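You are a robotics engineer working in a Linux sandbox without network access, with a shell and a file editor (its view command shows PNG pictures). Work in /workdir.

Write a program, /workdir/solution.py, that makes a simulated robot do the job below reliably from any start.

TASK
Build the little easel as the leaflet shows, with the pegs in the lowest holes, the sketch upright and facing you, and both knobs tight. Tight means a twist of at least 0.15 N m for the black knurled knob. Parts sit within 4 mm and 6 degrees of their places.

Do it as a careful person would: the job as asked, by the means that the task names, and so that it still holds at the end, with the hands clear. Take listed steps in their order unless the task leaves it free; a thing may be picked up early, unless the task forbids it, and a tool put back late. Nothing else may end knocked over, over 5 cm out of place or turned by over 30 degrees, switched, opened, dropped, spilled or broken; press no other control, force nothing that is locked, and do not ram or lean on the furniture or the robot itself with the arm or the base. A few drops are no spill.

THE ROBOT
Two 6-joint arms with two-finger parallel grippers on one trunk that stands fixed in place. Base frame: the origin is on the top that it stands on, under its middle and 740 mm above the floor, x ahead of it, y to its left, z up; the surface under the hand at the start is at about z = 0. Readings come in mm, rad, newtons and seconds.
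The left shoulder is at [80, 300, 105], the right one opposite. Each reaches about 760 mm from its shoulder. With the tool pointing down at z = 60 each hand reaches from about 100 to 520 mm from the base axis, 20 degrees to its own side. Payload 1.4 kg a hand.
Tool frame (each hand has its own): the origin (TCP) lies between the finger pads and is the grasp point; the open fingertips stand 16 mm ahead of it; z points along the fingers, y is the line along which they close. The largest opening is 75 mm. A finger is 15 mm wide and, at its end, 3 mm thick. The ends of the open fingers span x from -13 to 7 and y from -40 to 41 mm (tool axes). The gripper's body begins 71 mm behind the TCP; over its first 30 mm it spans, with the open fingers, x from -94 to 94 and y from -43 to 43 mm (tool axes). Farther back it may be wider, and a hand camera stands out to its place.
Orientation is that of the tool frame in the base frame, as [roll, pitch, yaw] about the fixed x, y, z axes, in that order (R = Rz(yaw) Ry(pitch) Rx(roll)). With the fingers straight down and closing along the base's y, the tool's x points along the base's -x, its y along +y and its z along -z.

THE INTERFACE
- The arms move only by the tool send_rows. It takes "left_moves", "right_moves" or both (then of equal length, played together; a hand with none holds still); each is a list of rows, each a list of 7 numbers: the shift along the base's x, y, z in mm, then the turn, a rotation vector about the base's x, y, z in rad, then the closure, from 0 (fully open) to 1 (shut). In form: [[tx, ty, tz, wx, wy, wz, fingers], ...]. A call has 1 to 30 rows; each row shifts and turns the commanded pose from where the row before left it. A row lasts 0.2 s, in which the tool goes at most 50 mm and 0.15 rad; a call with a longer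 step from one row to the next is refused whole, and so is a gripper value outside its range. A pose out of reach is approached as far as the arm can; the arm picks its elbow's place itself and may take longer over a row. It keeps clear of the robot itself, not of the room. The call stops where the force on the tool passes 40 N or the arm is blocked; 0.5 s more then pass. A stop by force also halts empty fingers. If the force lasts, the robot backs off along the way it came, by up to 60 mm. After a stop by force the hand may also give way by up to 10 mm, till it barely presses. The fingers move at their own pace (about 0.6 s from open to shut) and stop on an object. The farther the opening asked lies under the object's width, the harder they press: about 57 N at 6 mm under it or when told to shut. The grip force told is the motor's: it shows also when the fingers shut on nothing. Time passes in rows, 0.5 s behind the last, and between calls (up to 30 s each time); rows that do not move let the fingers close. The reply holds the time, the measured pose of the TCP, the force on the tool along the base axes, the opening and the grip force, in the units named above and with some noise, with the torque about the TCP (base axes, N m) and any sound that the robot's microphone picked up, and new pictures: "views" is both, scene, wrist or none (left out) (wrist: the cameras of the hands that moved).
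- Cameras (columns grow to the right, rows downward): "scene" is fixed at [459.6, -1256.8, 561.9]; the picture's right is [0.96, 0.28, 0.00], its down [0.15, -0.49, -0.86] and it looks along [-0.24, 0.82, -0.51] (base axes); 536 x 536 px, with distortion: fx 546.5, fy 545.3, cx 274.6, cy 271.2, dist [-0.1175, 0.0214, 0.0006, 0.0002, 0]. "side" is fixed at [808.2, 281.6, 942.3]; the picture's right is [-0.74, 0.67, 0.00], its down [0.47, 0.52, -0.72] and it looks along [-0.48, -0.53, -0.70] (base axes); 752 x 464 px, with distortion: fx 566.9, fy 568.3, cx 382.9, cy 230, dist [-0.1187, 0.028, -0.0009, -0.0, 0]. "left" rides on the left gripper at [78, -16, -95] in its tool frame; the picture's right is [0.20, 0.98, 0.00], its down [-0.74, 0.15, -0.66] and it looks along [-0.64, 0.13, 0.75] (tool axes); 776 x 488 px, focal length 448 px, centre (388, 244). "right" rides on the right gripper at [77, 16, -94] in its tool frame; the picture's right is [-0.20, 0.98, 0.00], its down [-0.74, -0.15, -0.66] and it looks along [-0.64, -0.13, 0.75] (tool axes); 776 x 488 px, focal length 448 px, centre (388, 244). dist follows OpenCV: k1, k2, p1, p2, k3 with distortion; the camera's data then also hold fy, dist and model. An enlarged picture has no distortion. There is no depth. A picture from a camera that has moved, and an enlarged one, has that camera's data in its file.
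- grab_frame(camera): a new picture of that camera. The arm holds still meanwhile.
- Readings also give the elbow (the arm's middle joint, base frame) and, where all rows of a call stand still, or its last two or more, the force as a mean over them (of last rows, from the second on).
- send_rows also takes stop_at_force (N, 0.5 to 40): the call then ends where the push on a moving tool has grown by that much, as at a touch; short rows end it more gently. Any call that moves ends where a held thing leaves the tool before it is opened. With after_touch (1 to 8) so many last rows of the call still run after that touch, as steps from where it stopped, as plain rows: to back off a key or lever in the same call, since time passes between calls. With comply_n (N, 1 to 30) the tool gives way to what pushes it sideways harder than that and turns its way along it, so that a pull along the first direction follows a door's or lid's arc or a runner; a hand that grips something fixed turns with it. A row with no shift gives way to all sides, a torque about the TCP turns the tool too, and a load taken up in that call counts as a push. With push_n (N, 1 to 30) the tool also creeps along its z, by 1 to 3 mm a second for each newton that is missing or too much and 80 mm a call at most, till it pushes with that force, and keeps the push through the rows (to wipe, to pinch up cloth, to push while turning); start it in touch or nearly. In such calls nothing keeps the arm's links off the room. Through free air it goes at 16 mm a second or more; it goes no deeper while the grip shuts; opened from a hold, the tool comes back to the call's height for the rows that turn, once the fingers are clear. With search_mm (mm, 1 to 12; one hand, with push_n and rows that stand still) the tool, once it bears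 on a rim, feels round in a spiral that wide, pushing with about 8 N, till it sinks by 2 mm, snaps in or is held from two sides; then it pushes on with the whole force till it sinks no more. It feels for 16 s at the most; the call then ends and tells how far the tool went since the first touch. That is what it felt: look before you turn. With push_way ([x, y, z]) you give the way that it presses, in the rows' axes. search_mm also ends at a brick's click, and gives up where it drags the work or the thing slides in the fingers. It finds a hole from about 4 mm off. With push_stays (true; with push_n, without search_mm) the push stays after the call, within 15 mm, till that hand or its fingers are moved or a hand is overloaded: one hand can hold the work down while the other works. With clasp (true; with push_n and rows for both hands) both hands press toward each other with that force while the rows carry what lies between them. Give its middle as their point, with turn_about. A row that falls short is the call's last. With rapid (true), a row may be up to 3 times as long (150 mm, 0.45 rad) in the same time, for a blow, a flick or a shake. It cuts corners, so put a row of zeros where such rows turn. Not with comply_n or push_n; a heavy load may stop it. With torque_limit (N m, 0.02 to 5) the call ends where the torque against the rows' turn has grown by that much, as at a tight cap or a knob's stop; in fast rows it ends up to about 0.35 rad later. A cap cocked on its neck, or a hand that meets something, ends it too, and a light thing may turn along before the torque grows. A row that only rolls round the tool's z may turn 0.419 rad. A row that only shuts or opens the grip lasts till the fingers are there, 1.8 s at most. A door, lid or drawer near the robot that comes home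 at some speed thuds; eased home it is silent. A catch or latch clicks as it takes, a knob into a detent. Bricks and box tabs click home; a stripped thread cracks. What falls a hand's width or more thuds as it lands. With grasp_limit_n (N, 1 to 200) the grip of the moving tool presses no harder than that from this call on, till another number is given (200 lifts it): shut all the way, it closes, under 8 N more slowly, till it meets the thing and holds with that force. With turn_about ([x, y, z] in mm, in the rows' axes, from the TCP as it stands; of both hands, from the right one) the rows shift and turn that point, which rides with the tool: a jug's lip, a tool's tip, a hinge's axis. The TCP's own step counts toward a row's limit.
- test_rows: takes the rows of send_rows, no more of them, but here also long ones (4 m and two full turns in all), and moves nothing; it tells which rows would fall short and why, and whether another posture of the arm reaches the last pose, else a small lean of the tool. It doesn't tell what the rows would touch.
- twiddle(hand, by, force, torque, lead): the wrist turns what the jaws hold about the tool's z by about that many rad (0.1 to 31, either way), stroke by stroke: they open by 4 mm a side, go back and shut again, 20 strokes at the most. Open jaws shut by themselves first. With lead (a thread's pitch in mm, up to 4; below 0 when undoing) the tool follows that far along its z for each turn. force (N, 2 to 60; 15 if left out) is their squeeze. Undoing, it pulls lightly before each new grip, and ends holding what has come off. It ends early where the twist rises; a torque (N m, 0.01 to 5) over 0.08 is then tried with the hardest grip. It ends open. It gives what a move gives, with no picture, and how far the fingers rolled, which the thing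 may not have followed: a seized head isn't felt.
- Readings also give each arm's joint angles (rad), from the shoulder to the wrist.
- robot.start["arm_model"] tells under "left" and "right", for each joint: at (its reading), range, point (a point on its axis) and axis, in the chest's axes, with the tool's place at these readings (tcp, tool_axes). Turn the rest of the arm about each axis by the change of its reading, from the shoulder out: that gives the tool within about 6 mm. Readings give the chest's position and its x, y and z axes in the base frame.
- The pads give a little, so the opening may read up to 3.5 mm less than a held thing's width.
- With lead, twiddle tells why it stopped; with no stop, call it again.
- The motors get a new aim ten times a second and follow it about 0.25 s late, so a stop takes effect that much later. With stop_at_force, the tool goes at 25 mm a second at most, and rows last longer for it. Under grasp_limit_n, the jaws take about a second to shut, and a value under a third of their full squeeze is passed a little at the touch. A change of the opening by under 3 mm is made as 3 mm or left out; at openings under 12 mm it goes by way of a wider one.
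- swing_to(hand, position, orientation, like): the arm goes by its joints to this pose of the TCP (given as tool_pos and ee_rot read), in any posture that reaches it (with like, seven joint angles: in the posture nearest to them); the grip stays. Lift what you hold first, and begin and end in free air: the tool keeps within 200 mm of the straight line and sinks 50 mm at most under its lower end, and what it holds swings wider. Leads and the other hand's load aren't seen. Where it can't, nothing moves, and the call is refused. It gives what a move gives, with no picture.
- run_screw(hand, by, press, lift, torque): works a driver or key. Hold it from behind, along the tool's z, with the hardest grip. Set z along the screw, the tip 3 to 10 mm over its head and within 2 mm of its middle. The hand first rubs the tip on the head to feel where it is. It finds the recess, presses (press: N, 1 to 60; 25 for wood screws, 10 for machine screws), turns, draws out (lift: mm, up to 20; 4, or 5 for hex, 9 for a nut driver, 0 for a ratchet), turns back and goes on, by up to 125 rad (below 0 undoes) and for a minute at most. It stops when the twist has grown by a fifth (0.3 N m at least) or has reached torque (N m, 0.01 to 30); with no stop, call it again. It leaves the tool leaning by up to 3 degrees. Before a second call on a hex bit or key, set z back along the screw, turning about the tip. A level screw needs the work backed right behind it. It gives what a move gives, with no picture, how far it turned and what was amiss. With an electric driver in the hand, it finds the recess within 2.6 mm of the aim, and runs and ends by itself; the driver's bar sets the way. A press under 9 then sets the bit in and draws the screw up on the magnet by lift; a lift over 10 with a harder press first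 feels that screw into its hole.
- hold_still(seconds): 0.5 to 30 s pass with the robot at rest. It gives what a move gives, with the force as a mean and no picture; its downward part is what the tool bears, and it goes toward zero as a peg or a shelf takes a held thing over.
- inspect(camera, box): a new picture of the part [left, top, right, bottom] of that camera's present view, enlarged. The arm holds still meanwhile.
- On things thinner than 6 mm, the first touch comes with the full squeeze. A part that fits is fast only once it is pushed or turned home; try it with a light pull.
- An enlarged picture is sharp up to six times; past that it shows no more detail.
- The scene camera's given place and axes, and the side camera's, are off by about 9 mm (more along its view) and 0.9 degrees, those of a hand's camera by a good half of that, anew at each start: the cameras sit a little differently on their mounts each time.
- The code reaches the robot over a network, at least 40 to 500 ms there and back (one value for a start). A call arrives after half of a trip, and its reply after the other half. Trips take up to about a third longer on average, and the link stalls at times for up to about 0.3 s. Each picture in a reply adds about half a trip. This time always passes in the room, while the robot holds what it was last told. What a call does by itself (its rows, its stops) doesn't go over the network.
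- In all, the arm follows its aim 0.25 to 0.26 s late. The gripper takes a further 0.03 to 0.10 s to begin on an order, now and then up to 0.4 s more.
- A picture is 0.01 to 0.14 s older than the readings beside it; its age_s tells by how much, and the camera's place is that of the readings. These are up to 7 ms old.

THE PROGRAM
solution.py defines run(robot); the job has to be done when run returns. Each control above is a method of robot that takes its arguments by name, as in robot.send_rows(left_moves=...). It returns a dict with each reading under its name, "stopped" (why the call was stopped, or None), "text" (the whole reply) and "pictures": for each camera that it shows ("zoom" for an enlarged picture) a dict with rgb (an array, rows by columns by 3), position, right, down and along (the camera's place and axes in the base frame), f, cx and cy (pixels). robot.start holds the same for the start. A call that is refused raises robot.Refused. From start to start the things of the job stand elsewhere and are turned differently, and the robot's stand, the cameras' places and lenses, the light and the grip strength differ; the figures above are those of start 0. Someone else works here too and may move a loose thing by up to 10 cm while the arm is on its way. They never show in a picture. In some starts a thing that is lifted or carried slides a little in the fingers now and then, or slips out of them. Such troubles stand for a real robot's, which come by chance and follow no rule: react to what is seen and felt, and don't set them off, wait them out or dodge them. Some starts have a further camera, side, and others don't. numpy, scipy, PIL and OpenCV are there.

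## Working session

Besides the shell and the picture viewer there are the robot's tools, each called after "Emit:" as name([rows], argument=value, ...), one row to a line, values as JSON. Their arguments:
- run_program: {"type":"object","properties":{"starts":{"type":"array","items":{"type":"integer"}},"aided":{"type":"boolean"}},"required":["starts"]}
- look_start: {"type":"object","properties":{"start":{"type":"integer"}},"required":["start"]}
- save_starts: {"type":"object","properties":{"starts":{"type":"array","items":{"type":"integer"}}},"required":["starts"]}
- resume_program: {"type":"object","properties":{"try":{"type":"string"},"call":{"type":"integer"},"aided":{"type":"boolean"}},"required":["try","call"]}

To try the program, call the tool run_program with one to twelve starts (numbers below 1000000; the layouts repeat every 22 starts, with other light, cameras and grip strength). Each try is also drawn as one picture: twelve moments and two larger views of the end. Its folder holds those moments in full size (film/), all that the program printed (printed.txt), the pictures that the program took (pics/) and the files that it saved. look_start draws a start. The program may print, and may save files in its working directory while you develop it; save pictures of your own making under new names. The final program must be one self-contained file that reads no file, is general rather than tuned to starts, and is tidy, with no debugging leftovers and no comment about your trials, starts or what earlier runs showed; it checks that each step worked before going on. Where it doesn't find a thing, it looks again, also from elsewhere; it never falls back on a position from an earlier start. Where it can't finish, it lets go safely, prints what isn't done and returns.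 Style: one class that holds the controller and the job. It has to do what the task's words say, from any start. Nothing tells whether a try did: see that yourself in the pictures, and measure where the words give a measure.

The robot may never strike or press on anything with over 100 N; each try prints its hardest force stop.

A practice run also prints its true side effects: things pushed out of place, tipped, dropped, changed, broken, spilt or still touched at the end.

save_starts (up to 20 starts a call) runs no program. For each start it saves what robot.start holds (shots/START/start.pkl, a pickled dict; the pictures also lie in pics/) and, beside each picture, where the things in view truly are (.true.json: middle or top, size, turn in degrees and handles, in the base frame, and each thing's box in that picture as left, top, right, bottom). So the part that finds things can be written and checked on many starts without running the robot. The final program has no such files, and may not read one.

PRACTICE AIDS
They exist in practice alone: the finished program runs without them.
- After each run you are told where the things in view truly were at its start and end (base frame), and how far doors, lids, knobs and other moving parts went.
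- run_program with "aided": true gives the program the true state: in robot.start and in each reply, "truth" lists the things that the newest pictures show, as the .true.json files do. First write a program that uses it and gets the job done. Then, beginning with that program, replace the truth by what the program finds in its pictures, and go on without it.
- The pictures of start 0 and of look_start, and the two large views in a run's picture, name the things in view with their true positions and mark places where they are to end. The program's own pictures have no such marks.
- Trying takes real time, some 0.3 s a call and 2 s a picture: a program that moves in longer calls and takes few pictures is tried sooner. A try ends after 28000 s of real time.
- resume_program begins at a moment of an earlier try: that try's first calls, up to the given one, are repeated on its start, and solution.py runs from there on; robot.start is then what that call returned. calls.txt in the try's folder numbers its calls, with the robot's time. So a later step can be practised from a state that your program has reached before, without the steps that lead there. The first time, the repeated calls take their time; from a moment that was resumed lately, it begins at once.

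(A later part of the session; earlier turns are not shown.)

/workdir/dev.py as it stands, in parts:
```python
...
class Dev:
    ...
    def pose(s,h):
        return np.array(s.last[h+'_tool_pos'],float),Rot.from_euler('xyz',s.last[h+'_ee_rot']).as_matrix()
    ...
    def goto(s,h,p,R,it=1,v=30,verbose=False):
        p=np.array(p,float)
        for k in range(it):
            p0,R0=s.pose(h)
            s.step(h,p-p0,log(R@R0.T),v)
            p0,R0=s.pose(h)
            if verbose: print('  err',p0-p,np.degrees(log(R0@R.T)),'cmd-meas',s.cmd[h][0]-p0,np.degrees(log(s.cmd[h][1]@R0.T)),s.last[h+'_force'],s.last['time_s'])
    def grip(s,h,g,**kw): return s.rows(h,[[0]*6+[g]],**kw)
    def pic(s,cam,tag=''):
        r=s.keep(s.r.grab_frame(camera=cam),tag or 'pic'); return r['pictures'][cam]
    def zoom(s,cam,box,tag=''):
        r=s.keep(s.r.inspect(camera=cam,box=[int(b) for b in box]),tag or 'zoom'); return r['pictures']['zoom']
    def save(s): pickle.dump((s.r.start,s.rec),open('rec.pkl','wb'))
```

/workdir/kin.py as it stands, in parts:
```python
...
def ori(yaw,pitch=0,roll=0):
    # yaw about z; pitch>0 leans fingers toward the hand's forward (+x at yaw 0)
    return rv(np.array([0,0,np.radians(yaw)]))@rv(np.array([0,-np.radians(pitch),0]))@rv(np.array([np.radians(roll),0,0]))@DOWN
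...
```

View /workdir/m.png

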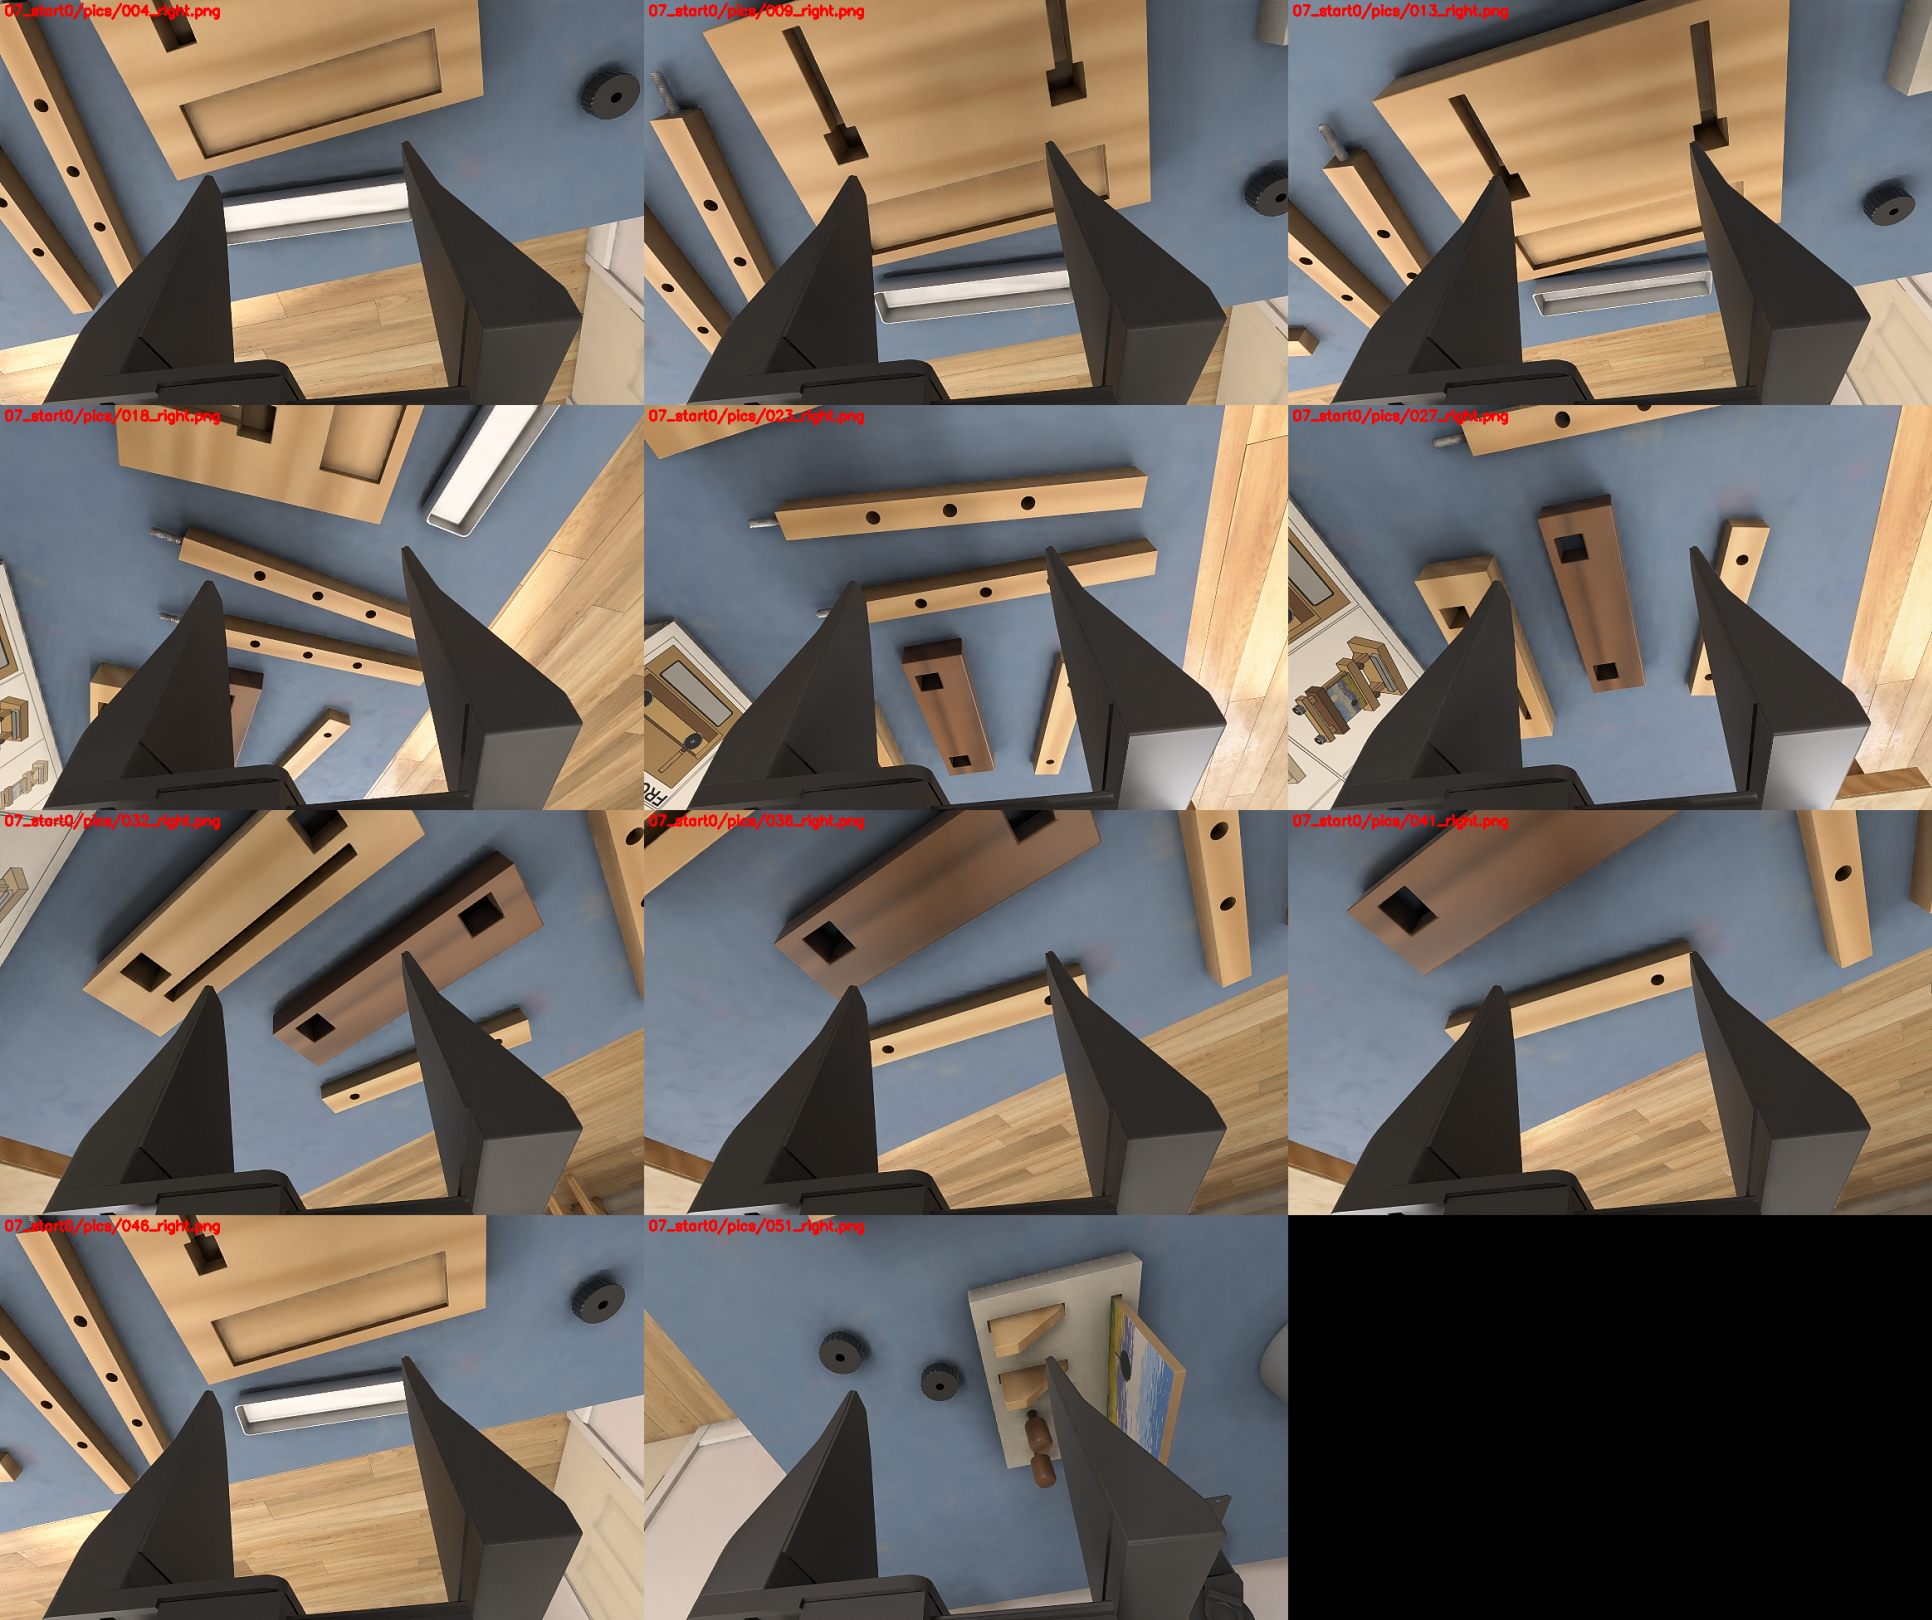

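```bash
cd /workdir; cat >> dev.py <<'E'
def project(pic,P):
    P=np.atleast_2d(P)-pic['position']
    z=P@pic['along']; x=P@pic['right']/z; y=P@pic['down']/z
    if 'dist' in pic:
        k1,k2,p1,p2,k3=pic['dist']; r=x*x+y*y; g=1+k1*r+k2*r*r+k3*r**3
        x,y=x*g+2*p1*x*y+p2*(r+2*x*x),y*g+p1*(r+2*y*y)+2*p2*x*y
    return np.c_[pic['f']*x+pic['cx'],pic.get('fy',pic['f'])*y+pic['cy']]
E
cat > solution.py <<'E'
import sys; sys.path.insert(0,'/workdir')
from dev import *
def run(robot):
    d=Dev(robot); h='right'
    sc=robot.start['pictures']['scene']
    def hand(tag):
        p,R=d.pose(h); c=project(sc,p-R[:,2]*60)[0]
        d.zoom('scene',[c[0]-65,c[1]-65,c[0]+65,c[1]+65],tag)
    d.goto(h,(330,-450,110),ori(-8,0),it=2); hand('h0')
    d.goto(h,(330,-450,110),ori(82,0),it=2) if 0 else None
    d.goto(h,(330,-450,110),ori(-95,0),it=2); hand('h1')
    d.grip(h,1.0); hand('h2'); d.pic(h,'closed')
    d.zoom(h,[0,0,388,244],'z'); d.zoom(h,[388,0,776,244],'z')
    d.goto(h,(330,-450,200),ori(-10,30),it=2); hand('h3')
    d.goto(h,(330,-450,250),ori(-10,60),it=2); hand('h4')
    d.goto(h,(330,-450,250),ori(-10,90),it=2); hand('h5')
    d.goto(h,(330,-450,150),ori(-10,10),it=1)
    for p,o in [((250,-320,110),(0,-10)),((290,-320,80),(0,-20)),((200,-640,100),(0,0)),((290,-690,70),(0,-5)),((380,-660,70),(-20,0)),((300,-480,130),(-90,0))]:
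        d.goto(h,p,ori(*o),it=1); d.pic(h)
        d.zoom(h,[0,0,388,244],'z'); d.zoom(h,[388,0,776,244],'z')
    d.goto(h,(300,-300,160),ori(0,0))
    for p,o in [((260,-110,150),(70,0)),((260,-60,150),(30,0)),((260,0,150),(60,0))]:
        d.goto(h,p,ori(*o),it=1); d.pic(h)
        d.zoom(h,[0,0,388,244],'z'); d.zoom(h,[388,0,776,244],'z')
    d.save()
E
```

```text
(no output)
```

Emit:
run_program(starts=[9], aided=true)

```text
start 9: the program ran to its end; ended at 49 s after 58 calls; force stops 0; side effects: none; picture: runs/008_start9/film.png
truly, at the start (base frame, mm): easel plinth middle [257.0, -316.0, 14.0], turned 96.0 degrees; easel upright middle [316.0, -461.0, 9.0], turned 85.0 degrees; easel brace middle [240.0, -95.0, 31.0], turned 90.0 degrees; ledge peg middle [245.0, -8.0, 31.0], turned 90.0 degrees; easel upright middle [271.0, -505.0, 9.0], turned 90.0 degrees; easel brace middle [240.0, -50.0, 31.0], turned 90.0 degrees; ledge peg middle [245.0, 36.0, 31.0], turned 90.0 degrees; dust trough middle [408.0, -341.0, 8.0], turned 71.0 degrees; easel ledge middle [195.0, -631.0, 12.0], turned 93.0 degrees; cornfield sketch middle [180.0, -30.0, 56.0], turned 90.0 degrees; dark clamp bar middle [286.0, -677.0, 10.0], turned 89.0 degrees; easel top rail middle [404.0, -635.0, 7.0], turned 108.0 degrees; black knurled knob middle [384.0, -185.0, 8.0], turned 109.0 degrees; black knurled knob middle [356.0, -9.0, 8.0], turned 114.0 degrees
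truly, at the end (base frame, mm): easel plinth middle [242.0, -244.0, 14.0], turned 96.0 degrees; easel upright middle [316.0, -461.0, 9.0], turned 85.0 degrees; easel brace middle [240.0, -95.0, 31.0], turned 90.0 degrees; ledge peg middle [245.0, -8.0, 31.0], turned 90.0 degrees; easel upright middle [271.0, -505.0, 9.0], turned 90.0 degrees; easel brace middle [240.0, -50.0, 31.0], turned 90.0 degrees; ledge peg middle [245.0, 36.0, 31.0], turned 90.0 degrees; dust trough middle [408.0, -341.0, 8.0], turned 71.0 degrees; easel ledge middle [195.0, -631.0, 12.0], turned 93.0 degrees; cornfield sketch middle [180.0, -30.0, 56.0], turned 90.0 degrees; dark clamp bar middle [286.0, -677.0, 10.0], turned 89.0 degrees; easel top rail middle [404.0, -635.0, 7.0], turned 108.0 degrees; black knurled knob middle [384.0, -185.0, 8.0], turned 109.0 degrees; black knurled knob middle [356.0, -9.0, 8.0], turned 114.0 degrees
```

```bash
cd /workdir; cat > show.py <<'E'
import pickle,sys,cv2,numpy as np
def load(run): return pickle.load(open(f'/workdir/runs/{run}/rec.pkl','rb'))
def grid(ims,cols,out='/workdir/m.png',scale=1,labels=None):
    h=max(i.shape[0] for i in ims); w=max(i.shape[1] for i in ims)
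    M=np.zeros(((len(ims)+cols-1)//cols*h,cols*w,3),np.uint8)
    for k,i in enumerate(ims):
        M[k//cols*h:k//cols*h+i.shape[0],k%cols*w:k%cols*w+i.shape[1]]=i
        cv2.putText(M,str(labels[k] if labels else k),(k%cols*w+5,k//cols*h+22),0,0.7,(255,0,0),2)
    if scale!=1: M=cv2.resize(M,None,fx=scale,fy=scale,interpolation=cv2.INTER_AREA if scale<1 else cv2.INTER_CUBIC)
    cv2.imwrite(out,M[:,:,::-1])
E
python3 - <<'E'
from show import *
from dev import *
st,rec=load('008_start9')
ims=[]
for tag,r in rec:
    if tag.startswith('h'):
        pic=r['pictures']['zoom']; im=(255*(pic['rgb']/255.)**0.6).astype(np.uint8)
        p=np.array(r['right_tool_pos']);R=Rot.from_euler('xyz',r['right_ee_rot']).as_matrix()
        for x in range(-100,101,20):
            for z in range(-180,21,20):
                v=[x,0,z] if tag in('h0','h3','h4','h5') else [0,x,z]
                u=project(pic,p+R@v)[0]; cv2.circle(im,tuple(u.astype(int)),3 if (x==0 and z==0) else 1,(255,0,0),-1)
        ims.append(im)
grid(ims,3,scale=1.15)
print({k:v for k,v in pic.items() if k!='rgb'})
E
```

```text
{'position': array([  224.8, -1246.3,   617.2]), 'right': array([1.  , 0.03, 0.  ]), 'down': array([ 0.02, -0.57, -0.82]), 'along': array([-0.03,  0.82, -0.57]), 'f': 2210.6, 'cx': 77.6, 'cy': 682.4, 'age_s': 0.031}
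```

View /workdir/m.png

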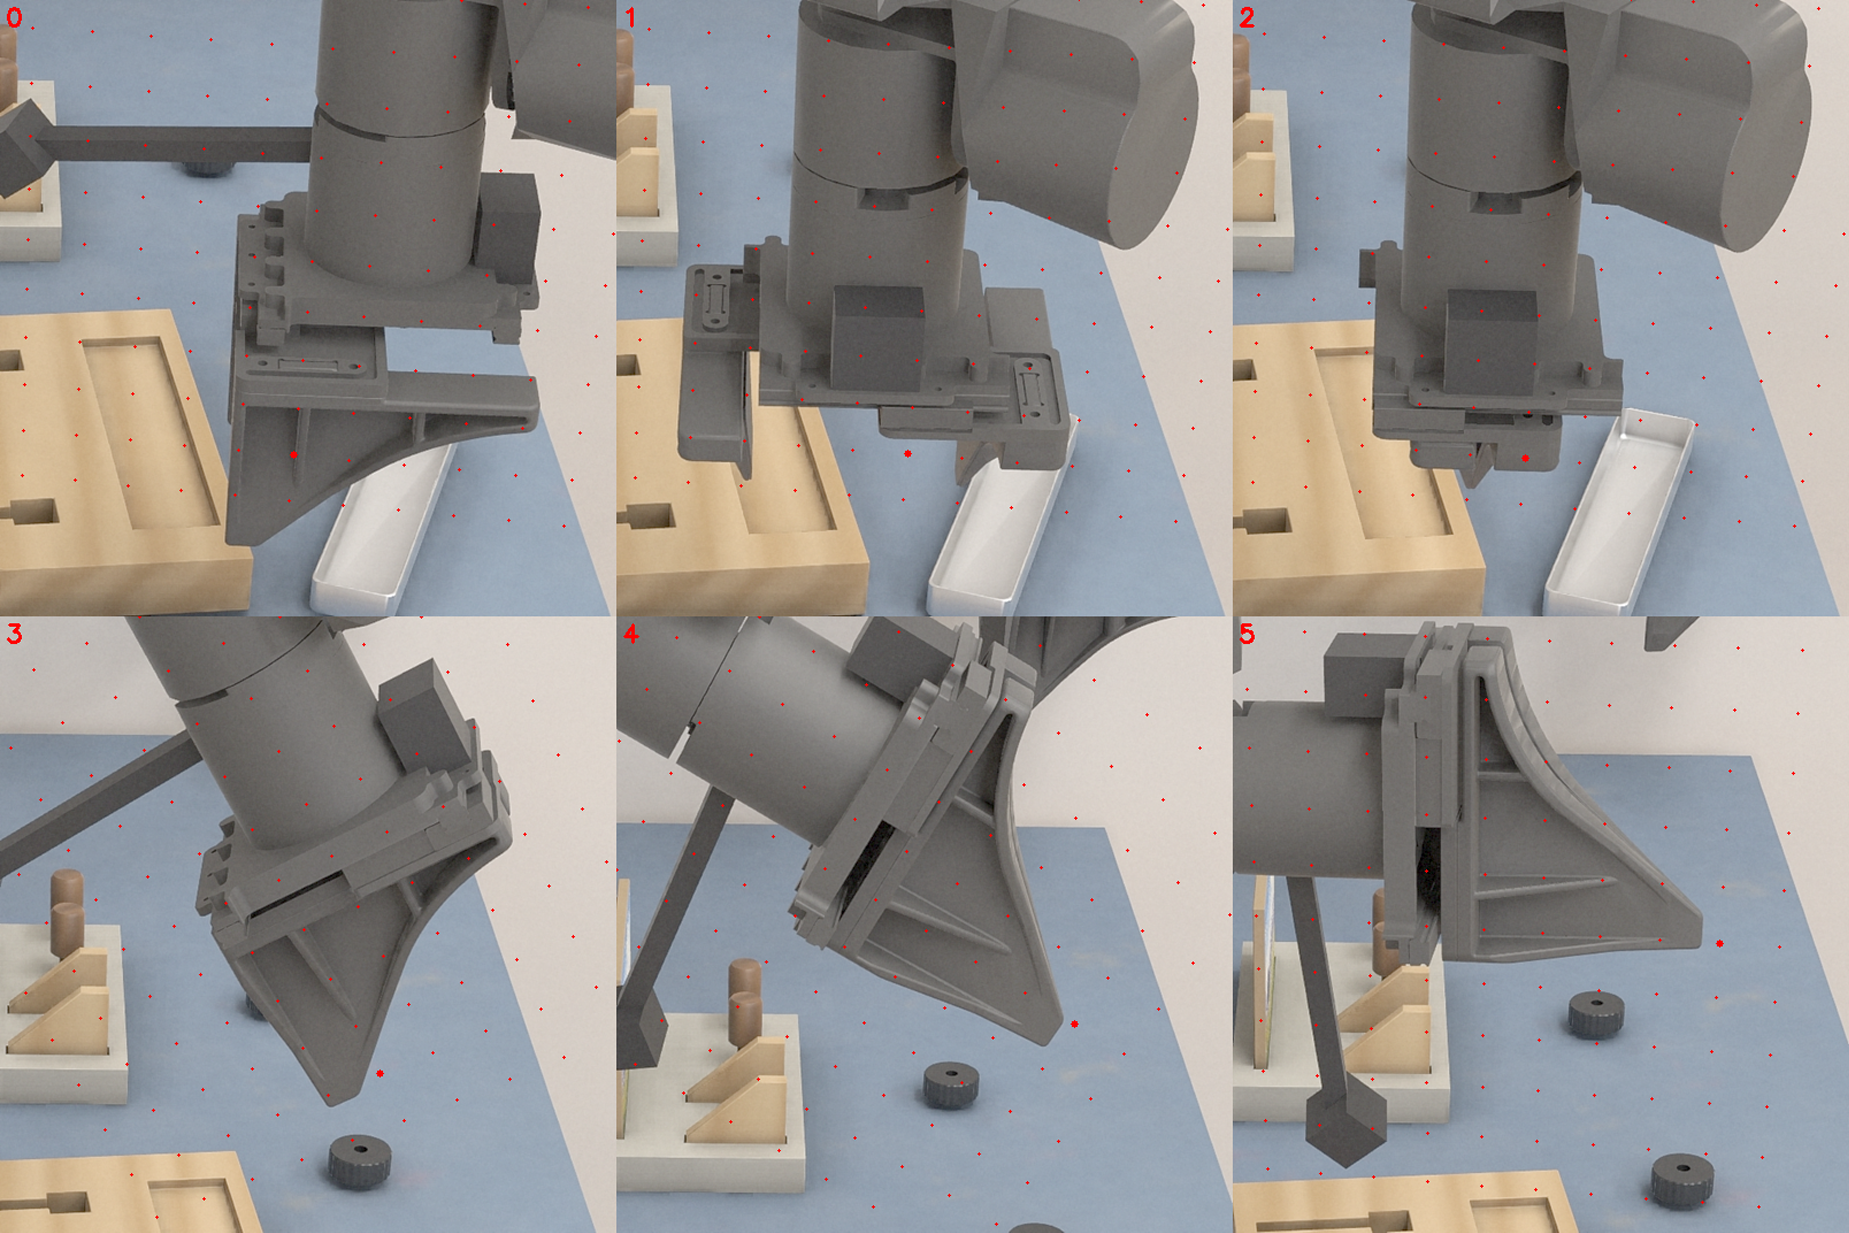

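```bash
cd /workdir; python3 - <<'E'
from show import *
st,rec=load('008_start9')
ims=[];lab=[]
for i,(tag,r) in enumerate(rec):
    if tag in('z','closed'):
        for p in r['pictures'].values(): ims.append(p['rgb']); lab.append(i)
print(lab)
sel=[0,3,4,5,7,8,9,10,11,13,17,19]
grid([ims[k] for k in sel],3,scale=0.83,labels=[lab[k] for k in sel])
E
```

```text
[8, 9, 10, 23, 24, 27, 28, 31, 32, 35, 36, 39, 40, 43, 44, 48, 49, 52, 53, 56, 57]
```

View /workdir/m.png

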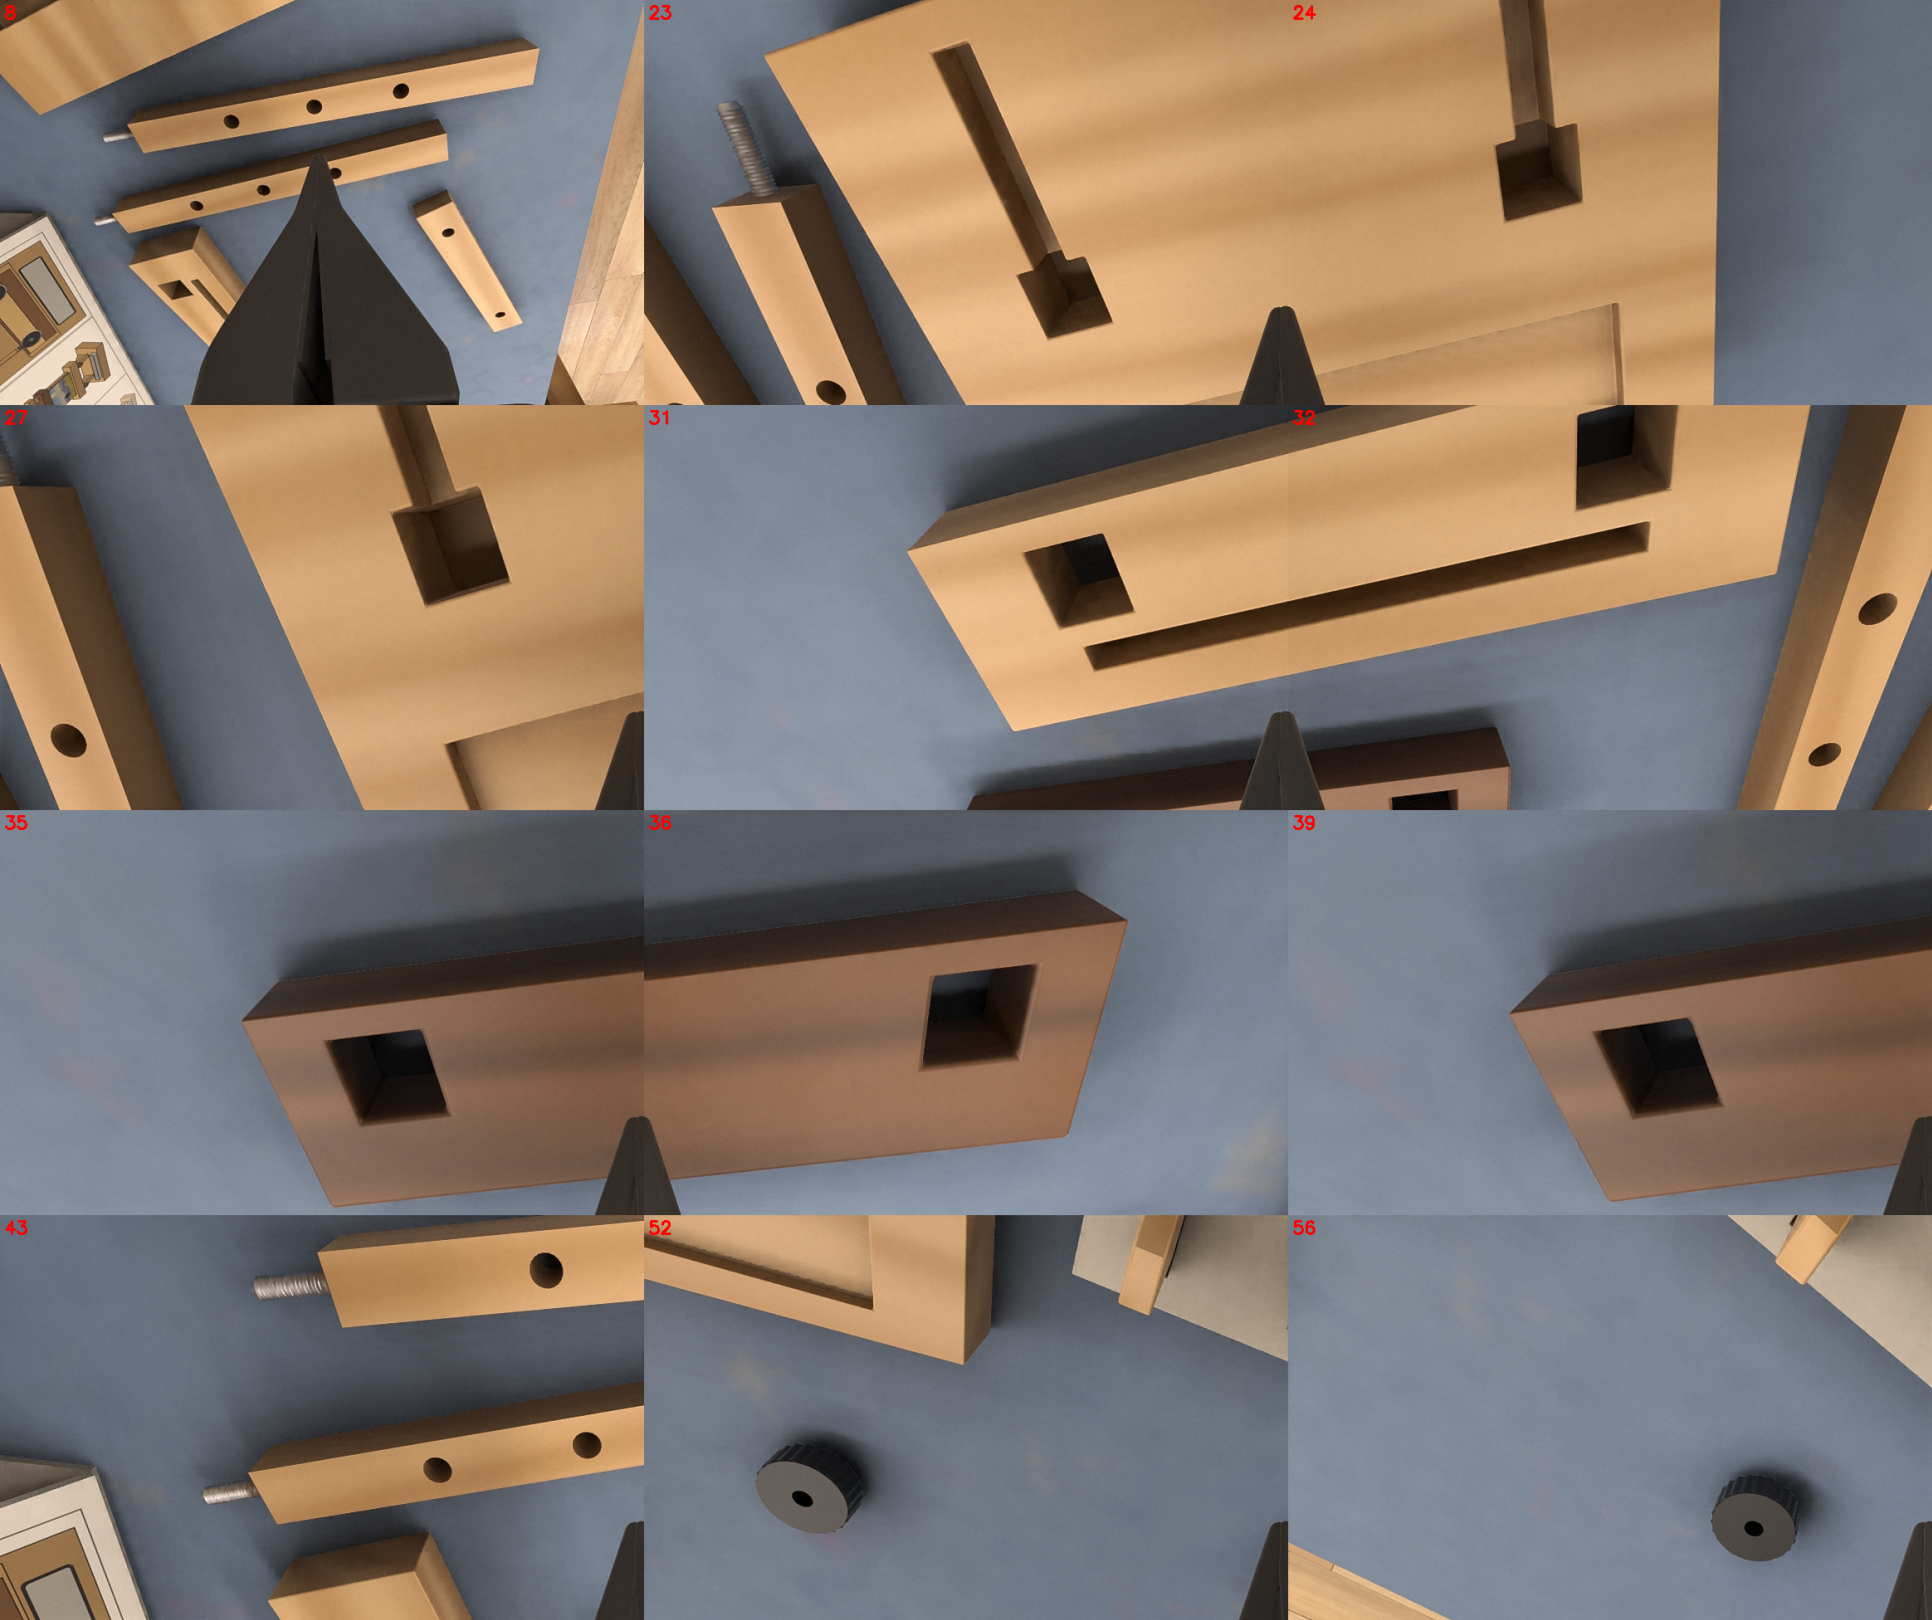

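```bash
cd /workdir; cat > geo.py <<'E'
import cv2
import numpy as np
from scipy.spatial.transform import Rotation

X, Y, Z = np.eye(3)


# ---------------------------------------------------------------- rigid motions (4 x 4, mm)

def unit(v):
    return np.asarray(v, float) / np.linalg.norm(v)


def cross(a, b):
    return a[..., [1, 2, 0]] * b[..., [2, 0, 1]] - a[..., [2, 0, 1]] * b[..., [1, 2, 0]]


def rot(vector):
    return cv2.Rodrigues(np.array(vector, float))[0]


def rotvec(R):
    return Rotation.from_matrix(R[:3, :3]).as_rotvec()


def frame(p=(0, 0, 0), R=None):
    T = np.eye(4)
    T[:3, 3] = p
    if R is not None:
        T[:3, :3] = R
    return T


def shift(x=0.0, y=0.0, z=0.0):
    return frame((x, y, z))


def turn(axis, degrees):
    return frame(R=rot(np.asarray(axis, float) * np.radians(degrees)))


def flat(x, y, yaw, z=0.0):
    return shift(x, y, z) @ turn(Z, yaw)


def inv(T):
    return frame(-T[:3, :3].T @ T[:3, 3], T[:3, :3].T)


def apply(T, points):
    return np.asarray(points, float) @ T[:3, :3].T + T[:3, 3]


def twist(d):
    return frame(d[:3], rot(d[3:]))


def untwist(T):
    return np.r_[T[:3, 3], rotvec(T)]


def heading(T):
    return np.degrees(np.arctan2(T[1, 0], T[0, 0]))


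def wrap(degrees, period=360.0):
    return (degrees + period / 2) % period - period / 2


def gap(A, B):
    """Distance in mm and angle in degrees between two poses."""
    return np.linalg.norm(A[:3, 3] - B[:3, 3]), np.degrees(np.linalg.norm(rotvec(inv(A) @ B)))


def spread(mm, degrees):
    """Standard deviations of a pose along and about its own axes."""
    return np.r_[np.broadcast_to(mm, 3), np.radians(np.broadcast_to(degrees, 3))]


# ---------------------------------------------------------------- shapes
# A shape is a dict of "edges" (rows: end, end, the two faces' normals, the darker side or zeros),
# "rods" (base, axis, radius, length) and "solids" (convex, rows: normal and distance).

def shape(*pieces):
    return {key: [item for piece in pieces for item in piece.get(key, [])] for key in ("edges", "rods", "solids")}


def prism(outline, axis, low, high):
    """A convex outline, given in the two other axes, drawn out along an axis."""
    way = np.eye(3)[axis]
    ring = np.insert(np.array(outline, float), axis, 0.0, axis=1)
    after = np.roll(ring, -1, axis=0)
    normals = np.array([unit(cross(b - a, way)) for a, b in zip(ring, after)])
    normals *= np.sign(normals[0] @ (ring[0] - ring.mean(0)))
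    edges = []
    for a, b, n, before in zip(ring, after, normals, np.roll(normals, 1, axis=0)):
        edges += [(a + low * way, b + low * way, n, -way, 0 * n), (a + high * way, b + high * way, n, way, 0 * n),
                  (a + low * way, a + high * way, n, before, 0 * n)]
    planes = [[*n, n @ a] for a, n in zip(ring, normals)] + [[*way, high], [*-way, -low]]
    return {"edges": edges, "solids": [np.array(planes)]}


def rectangle(u0, u1, v0, v1):
    return [(u0, v0), (u1, v0), (u1, v1), (u0, v1)]


def circle(u, v, radius, corners=12):
    angles = np.arange(corners) * 2 * np.pi / corners
    radius *= 1 + (np.pi / corners) ** 2 / 3
    return list(zip(u + radius * np.cos(angles), v + radius * np.sin(angles)))


def box(x0, x1, y0, y1, z0, z1):
    return prism(rectangle(x0, x1, y0, y1), 2, z0, z1)


def opening(outline, axis, level, facing, dark=1.0, skip=()):
    """The rim of a hole in the face that lies at this level and looks along or against the axis."""
    normal = np.eye(3)[axis] * facing
    ring = np.insert(np.array(outline, float), axis, level, axis=1)
    edges = []
    for i, (a, b) in enumerate(zip(ring, np.roll(ring, -1, axis=0))):
        inward = unit(cross(b - a, normal))
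        if i not in skip:
            edges.append((a, b, normal, normal, dark * inward * np.sign(inward @ (ring.mean(0) - a))))
    return {"edges": edges}


def rod(u, v, radius, low, high, ends=(True, True)):
    """A cylinder along z."""
    body = prism(circle(u, v, radius, 16), 2, low, high)
    rims = [e for i, e in enumerate(body["edges"]) if i % 3 < 2 and ends[i % 3]]
    return {"edges": rims, "solids": body["solids"], "rods": [(np.array([u, v, low]), Z, radius, high - low)]}


# ---------------------------------------------------------------- pictures

def camera_pose(picture):
    axes = np.array([picture["right"], picture["down"], picture["along"]], float).T
    return frame(picture["position"], Rotation.from_matrix(axes).as_matrix())


def make_view(picture):
    """An undistorted picture with its lens and the channels in which edges are sought."""
    rgb = np.ascontiguousarray(picture["rgb"])
    f, centre = picture["f"], np.array([picture["cx"], picture["cy"]], float) - 0.5
    if picture.get("dist") is not None and np.any(picture["dist"]):
        given = np.array([[f, 0, centre[0]], [0, picture.get("fy", f), centre[1]], [0, 0, 1]])
        wanted = np.array([[f, 0, centre[0]], [0, f, centre[1]], [0, 0, 1]])
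        rgb = cv2.undistort(rgb, given, np.array(picture["dist"], float), None, wanted)
    soft = cv2.GaussianBlur(rgb.astype(np.float32), (0, 0), 0.7)
    red, green, blue = np.moveaxis(np.sqrt(soft / np.percentile(soft[::4, ::4, 1], 90) + 0.05), 2, 0)
    channels = np.dstack([(red + green + blue) / 3, 1.2 * (red - blue)]).astype(np.float32)
    return {"rgb": rgb, "channels": channels, "f": f, "centre": centre, "pose": camera_pose(picture), "hidden": None}


def pixels(view, points):
    """Where points, given in the camera's frame, show in its picture."""
    return points[..., :2] / np.maximum(points[..., 2:], 1.0) * view["f"] + view["centre"]


def in_picture(view, uv, margin=0):
    height, width = view["rgb"].shape[:2]
    return (uv >= margin).all(-1) & (uv[..., 0] < width - 1 - margin) & (uv[..., 1] < height - 1 - margin)


def behind(points, eye, solids, inset):
    """Which points lie behind one of the convex solids, seen from the eye."""
    covered = np.zeros(len(points), bool)
    for planes in solids:
        room = planes[:, 3] - inset - planes[:, :3] @ eye
        rate = (points - eye) @ planes[:, :3].T
        at = room / np.where(np.abs(rate) < 1e-9, 1e-9, rate)
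        covered |= np.where(rate < 0, at, 0).max(1) < np.where(rate >= 0, at, 1).min(1).clip(None, 1)
    return covered


def visible_pieces(view, model, T, others=(), size=12.0):
    """Short pieces of the model's edges that the picture should show: middle, half span, darker side."""
    eye = inv(T)[:3, 3]
    edges = np.array(model["edges"]).reshape(-1, 5, 3)
    sight = eye - (edges[:, 0] + edges[:, 1]) / 2
    sight /= np.linalg.norm(sight, axis=1)[:, None]
    edges = list(edges[np.maximum((sight * edges[:, 2]).sum(1), (sight * edges[:, 3]).sum(1)) > 0.08])
    for base, axis, radius, length in model["rods"]:
        out = eye - base - axis * ((eye - base) @ axis)
        ratio = min(radius / np.linalg.norm(out), 1.0)
        for side in (-1, 1):
            a = base + radius * (ratio * unit(out) + side * np.sqrt(1 - ratio ** 2) * cross(axis, unit(out)))
            edges.append(np.array([a, a + axis * length, 0 * a, 0 * a, 0 * a]))
    if not edges:
        return np.zeros((3, 0, 3))
    edges = np.array(edges)
    ends = pixels(view, apply(T, edges[:, :2]))
    lengths = np.linalg.norm(ends[:, 0] - ends[:, 1], axis=1)
    counts = np.where(lengths < 1.5, 0, np.clip(np.round(lengths / size), 1, 60)).astype(int)
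    index = np.repeat(np.arange(len(edges)), counts)
    share = (np.arange(len(index)) - np.repeat(np.cumsum(counts) - counts, counts) + 0.5) / counts[index]
    span = (edges[:, 1] - edges[:, 0])[index]
    middle = edges[index, 0] + span * share[:, None]
    seen = apply(T, middle)
    uv = pixels(view, seen)
    keep = (seen[:, 2] > 15) & in_picture(view, uv, 3) & ~behind(middle, eye, model["solids"], 0.5)
    for other, pose in others:
        keep &= ~behind(apply(inv(pose), seen), inv(pose)[:3, 3], other["solids"], -0.7)
    if view["hidden"] is not None:
        keep &= ~view["hidden"](seen, uv)
    return middle[keep], (span / counts[index, None] / 2)[keep], edges[index, 4][keep]


def edge_profiles(view, T, pieces, reach):
    """How much of an edge there is across each piece, and how the piece moves across itself with the pose."""
    middle, half, dark = pieces
    seen = apply(T, middle)
    uv = pixels(view, seen)
    along = (pixels(view, apply(T, middle + half)) - pixels(view, apply(T, middle - half))) / 2
    normal = along[:, ::-1] * [1, -1] / np.linalg.norm(along, axis=1)[:, None]
    steps = np.arange(-reach - 1, reach + 2)
    grid = (uv[:, None, None] + along[:, None, None] * np.linspace(-0.7, 0.7, 5)[None, :, None, None]
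            + normal[:, None, None] * steps[None, None, :, None]).astype(np.float32)
    samples = cv2.remap(view["channels"], grid.reshape(-1, len(steps), 2), None, cv2.INTER_LINEAR,
                        borderMode=cv2.BORDER_REPLICATE).reshape(len(uv), 5, len(steps), 2).mean(1)
    slope = (samples[:, 2:] - samples[:, :-2]) / 2
    strength = np.linalg.norm(slope, axis=2)
    darker = np.sign(((pixels(view, apply(T, middle + dark * 0.1)) - uv) * normal).sum(1).round(6))
    strength[slope[:, :, 0] * darker[:, None] > 0] *= 0.25
    pull = view["f"] / seen[:, 2:] * np.c_[normal, -(normal * seen[:, :2]).sum(1) / seen[:, 2]] @ T[:3, :3]
    return strength, np.c_[pull, cross(middle, pull)]


def edge_peaks(strength, most=8):
    """Offsets in pixels and weights (0 to 1) of the clearest edges in each profile."""
    left, mid, right = strength[:, :-2], strength[:, 1:-1], strength[:, 2:]
    height = np.where((mid > left) & (mid >= right), mid, 0.0)
    order = np.argsort(-height, axis=1)[:, :most]
    left, mid, right, height = (np.take_along_axis(a, order, 1) for a in (left, mid, right, height))
    fine = np.clip(0.5 * (left - right) / np.minimum(left - 2 * mid + right, -1e-9), -0.5, 0.5)
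    weight = height ** 2 / (height ** 2 + 0.012 ** 2) * (0.6 + 0.4 * height / (height + 0.05))
    return order + 1 + fine - (strength.shape[1] - 1) / 2, weight


def align(offsets, weights, J, root, start, tolerance, rounds):
    """Pulls many guesses of a pose's change (in units of root) onto the nearest edges; gives them with scores."""
    A = J @ root
    outer = (A[:, :, None] * A[:, None, :]).reshape(len(A), -1)
    guesses = start
    for width in np.geomspace(tolerance[0], tolerance[1], rounds):
        miss = offsets[None] - (guesses @ A.T)[:, :, None]
        like = weights[None] * np.exp(-0.5 * (miss / width) ** 2)
        total = like.sum(2) + 0.1
        trust = like.sum(2) / total * (like * weights[None]).sum(2) / total / (3 * width ** 2)
        aim = (like * offsets[None]).sum(2) / (like.sum(2) + 1e-12)
        H = (trust @ outer).reshape(-1, A.shape[1], A.shape[1]) + np.eye(A.shape[1])
        guesses = np.linalg.solve(H, ((trust * aim) @ A)[:, :, None])[:, :, 0]
    like = (weights[None] * np.exp(-0.5 * ((offsets[None] - (guesses @ A.T)[:, :, None]) / 1.2) ** 2)).max(2)
    return guesses, like, trust


def fit(view, model, T, doubt, others=(), tries=60):
    """The model's pose in the camera's frame, from a guess and its doubt (deviations or a covariance).

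    Gives the pose, what the picture alone tells about it (the inverse of a covariance), the share
    of the expected edges that were found, and how many pieces were expected."""
    cover = np.diag(doubt ** 2) if np.ndim(doubt) == 1 else doubt
    root = np.linalg.cholesky(cover + 1e-12 * np.eye(6))
    random = np.random.default_rng(0)
    lost = {"pose": T, "info": np.zeros((6, 6)), "share": 0.0, "pieces": 0}
    pieces = visible_pieces(view, model, T, others, 18.0)
    if len(pieces[0]) < 5:
        return lost
    sway = np.linalg.norm(edge_profiles(view, T, pieces, 1)[1] @ root, axis=1)
    reach = int(np.clip(3 * np.percentile(sway, 80), 6, 90))
    strength, J = edge_profiles(view, T, pieces, reach)
    offsets, weights = edge_peaks(strength)
    width = max(reach / 14, 1.5)
    table = (weights[:, :, None] * np.exp(-0.5 * ((offsets[:, :, None] - np.arange(-reach, reach + 1)) / width) ** 2)).max(1)
    guesses = random.normal(size=(4000, 6)) * random.uniform(0.3, 1.5, (4000, 1))
    for jitter in (0.35, 0.15, 0.0):
        cells = np.clip(np.round(guesses @ (J @ root).T).astype(int) + reach, 0, 2 * reach)
        score = table[np.arange(len(J)), cells].sum(1) - 0.4 * (guesses ** 2).sum(1)
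        guesses = guesses[np.argsort(-score)[:tries]]
        if jitter:
            guesses = np.r_[guesses, np.repeat(guesses, 25, axis=0) + jitter * random.normal(size=(25 * tries, 6))]
    guesses, like, _ = align(offsets, weights, J, root, guesses, (width, 1.0), 7)
    change = root @ guesses[np.argmax(like.sum(1) - 0.4 * (guesses ** 2).sum(1))]
    for widths in ((2.5, 1.0), (1.2, 0.7)):
        pose = T @ twist(change)
        pieces = visible_pieces(view, model, pose, others)
        if len(pieces[0]) < 5:
            return lost
        strength, J = edge_profiles(view, pose, pieces, 7)
        offsets, weights = edge_peaks(strength, 3)
        start = np.linalg.solve(root, change)[None]
        guesses, like, trust = align(offsets + (J @ change)[:, None], weights, J, root, start, widths, 5)
        change = untwist(inv(T) @ pose @ twist(root @ guesses[0] - change))
    return {"pose": T @ twist(change), "info": (J.T * trust[0]) @ J, "share": float((like[0] > 0.25).mean()),
            "pieces": len(J)}
E
cat >> show.py <<'E'
from geo import *
def draw(view,items,im=None,col=(255,0,0),k=1):
    if im is None: im=cv2.resize(view['rgb'],None,fx=k,fy=k,interpolation=cv2.INTER_CUBIC)
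    for it in items:
        model,T=it[:2]; others=it[2] if len(it)>2 else ()
        m,h,_=visible_pieces(view,model,T,others)
        for a,b in zip(pixels(view,apply(T,m-h*.5)),pixels(view,apply(T,m+h*.5))):
            cv2.line(im,tuple((((a+.5)*k-.5)*16).round().astype(int)),tuple((((b+.5)*k-.5)*16).round().astype(int)),col,1,cv2.LINE_AA,4)
    return im
def rectify(view,T,x0,x1,y0,y1,z,k=5):
    xs=np.arange(x0,x1,1/k);ys=np.arange(y0,y1,1/k)
    G=np.stack(np.broadcast_arrays(xs[:,None],ys[None,:],z),-1)
    uv=pixels(view,apply(T,G)).astype(np.float32)
    return cv2.remap(view['rgb'],uv,None,cv2.INTER_CUBIC)
E
cat > t1.py <<'E'
from show import *
import time
np.set_printoptions(precision=2,suppress=True,linewidth=200)
st,rec=load('007_start0')
pics=[r['pictures']['right'] for t,r in rec if t=='pic']
M={'plinth':(shape(box(-76.5,76.5,-100,100,0,28)),flat(273,-285,2),[2,1,0,9]),
 'ledge':(shape(box(-25.5,25.5,-95,95,0,24)),flat(186,-681,-4),[6]),
 'clamp':(shape(box(-24,24,-85,85,0,20)),flat(284,-648,-2),[6,5,7]),
 'rail':(shape(box(-13,13,-85,85,0,14)),flat(376,-685,-15),[7,8]),
 'up':(shape(box(-9,9,-93,117,0,18)),flat(326,-451,82+180),[4,3])}
ims=[]
for n,(m,W,ks) in M.items():
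    for k in ks:
        v=make_view(pics[k]); T0=inv(v['pose'])@W; t=time.time()
        r=fit(v,m,T0,spread(8,2.5)); d=untwist(inv(W)@v['pose']@r['pose'])
        print(n,k,d[:3],np.degrees(d[3:]),round(r['share'],2),r['pieces'],round(time.time()-t,2))
        im=draw(v,[(m,T0)],col=(0,255,0)); ims.append(draw(v,[(m,r['pose'])],im))
grid(ims,4,scale=0.6)
E
python3 t1.py
```

```text
plinth 2 [  9.49 -16.92  -9.37] [-3.61 -0.65  1.56] 0.88 138 0.06
plinth 1 [  5.01 -17.46 -11.36] [-3.28 -0.37  2.05] 0.84 93 0.04
plinth 0 [  4.9  -20.51 -11.84] [-3.22 -0.36  2.28] 1.0 68 0.03
plinth 9 [  7.96 -21.73 -10.45] [-3.66 -0.26  1.53] 1.0 64 0.03
ledge 6 [-6.95  4.69 -5.64] [-3.11  3.39  1.41] 0.88 96 0.04
clamp 6 [ -8.52  17.3  -14.82] [-3.07  3.89  1.76] 0.78 110 0.05
clamp 5 [-15.16 -17.06  -4.65] [-2.34  1.92  1.52] 1.0 58 0.03
clamp 7 [ -4.33  -5.57 -10.17] [-3.06  3.18  1.83] 0.89 88 0.04
rail 7 [  1.43   2.93 -12.67] [-2.84  1.46  3.07] 0.75 81 0.04
rail 8 [ 3.6   0.38 -9.94] [-3.15  1.35  2.71] 0.73 85 0.04
up 4 [ 18.19   0.97 -10.27] [-1.26 -3.86  1.31] 0.88 120 0.05
up 3 [19.77 -3.94 -4.21] [-0.57 -3.85  1.41] 0.83 89 0.04
```

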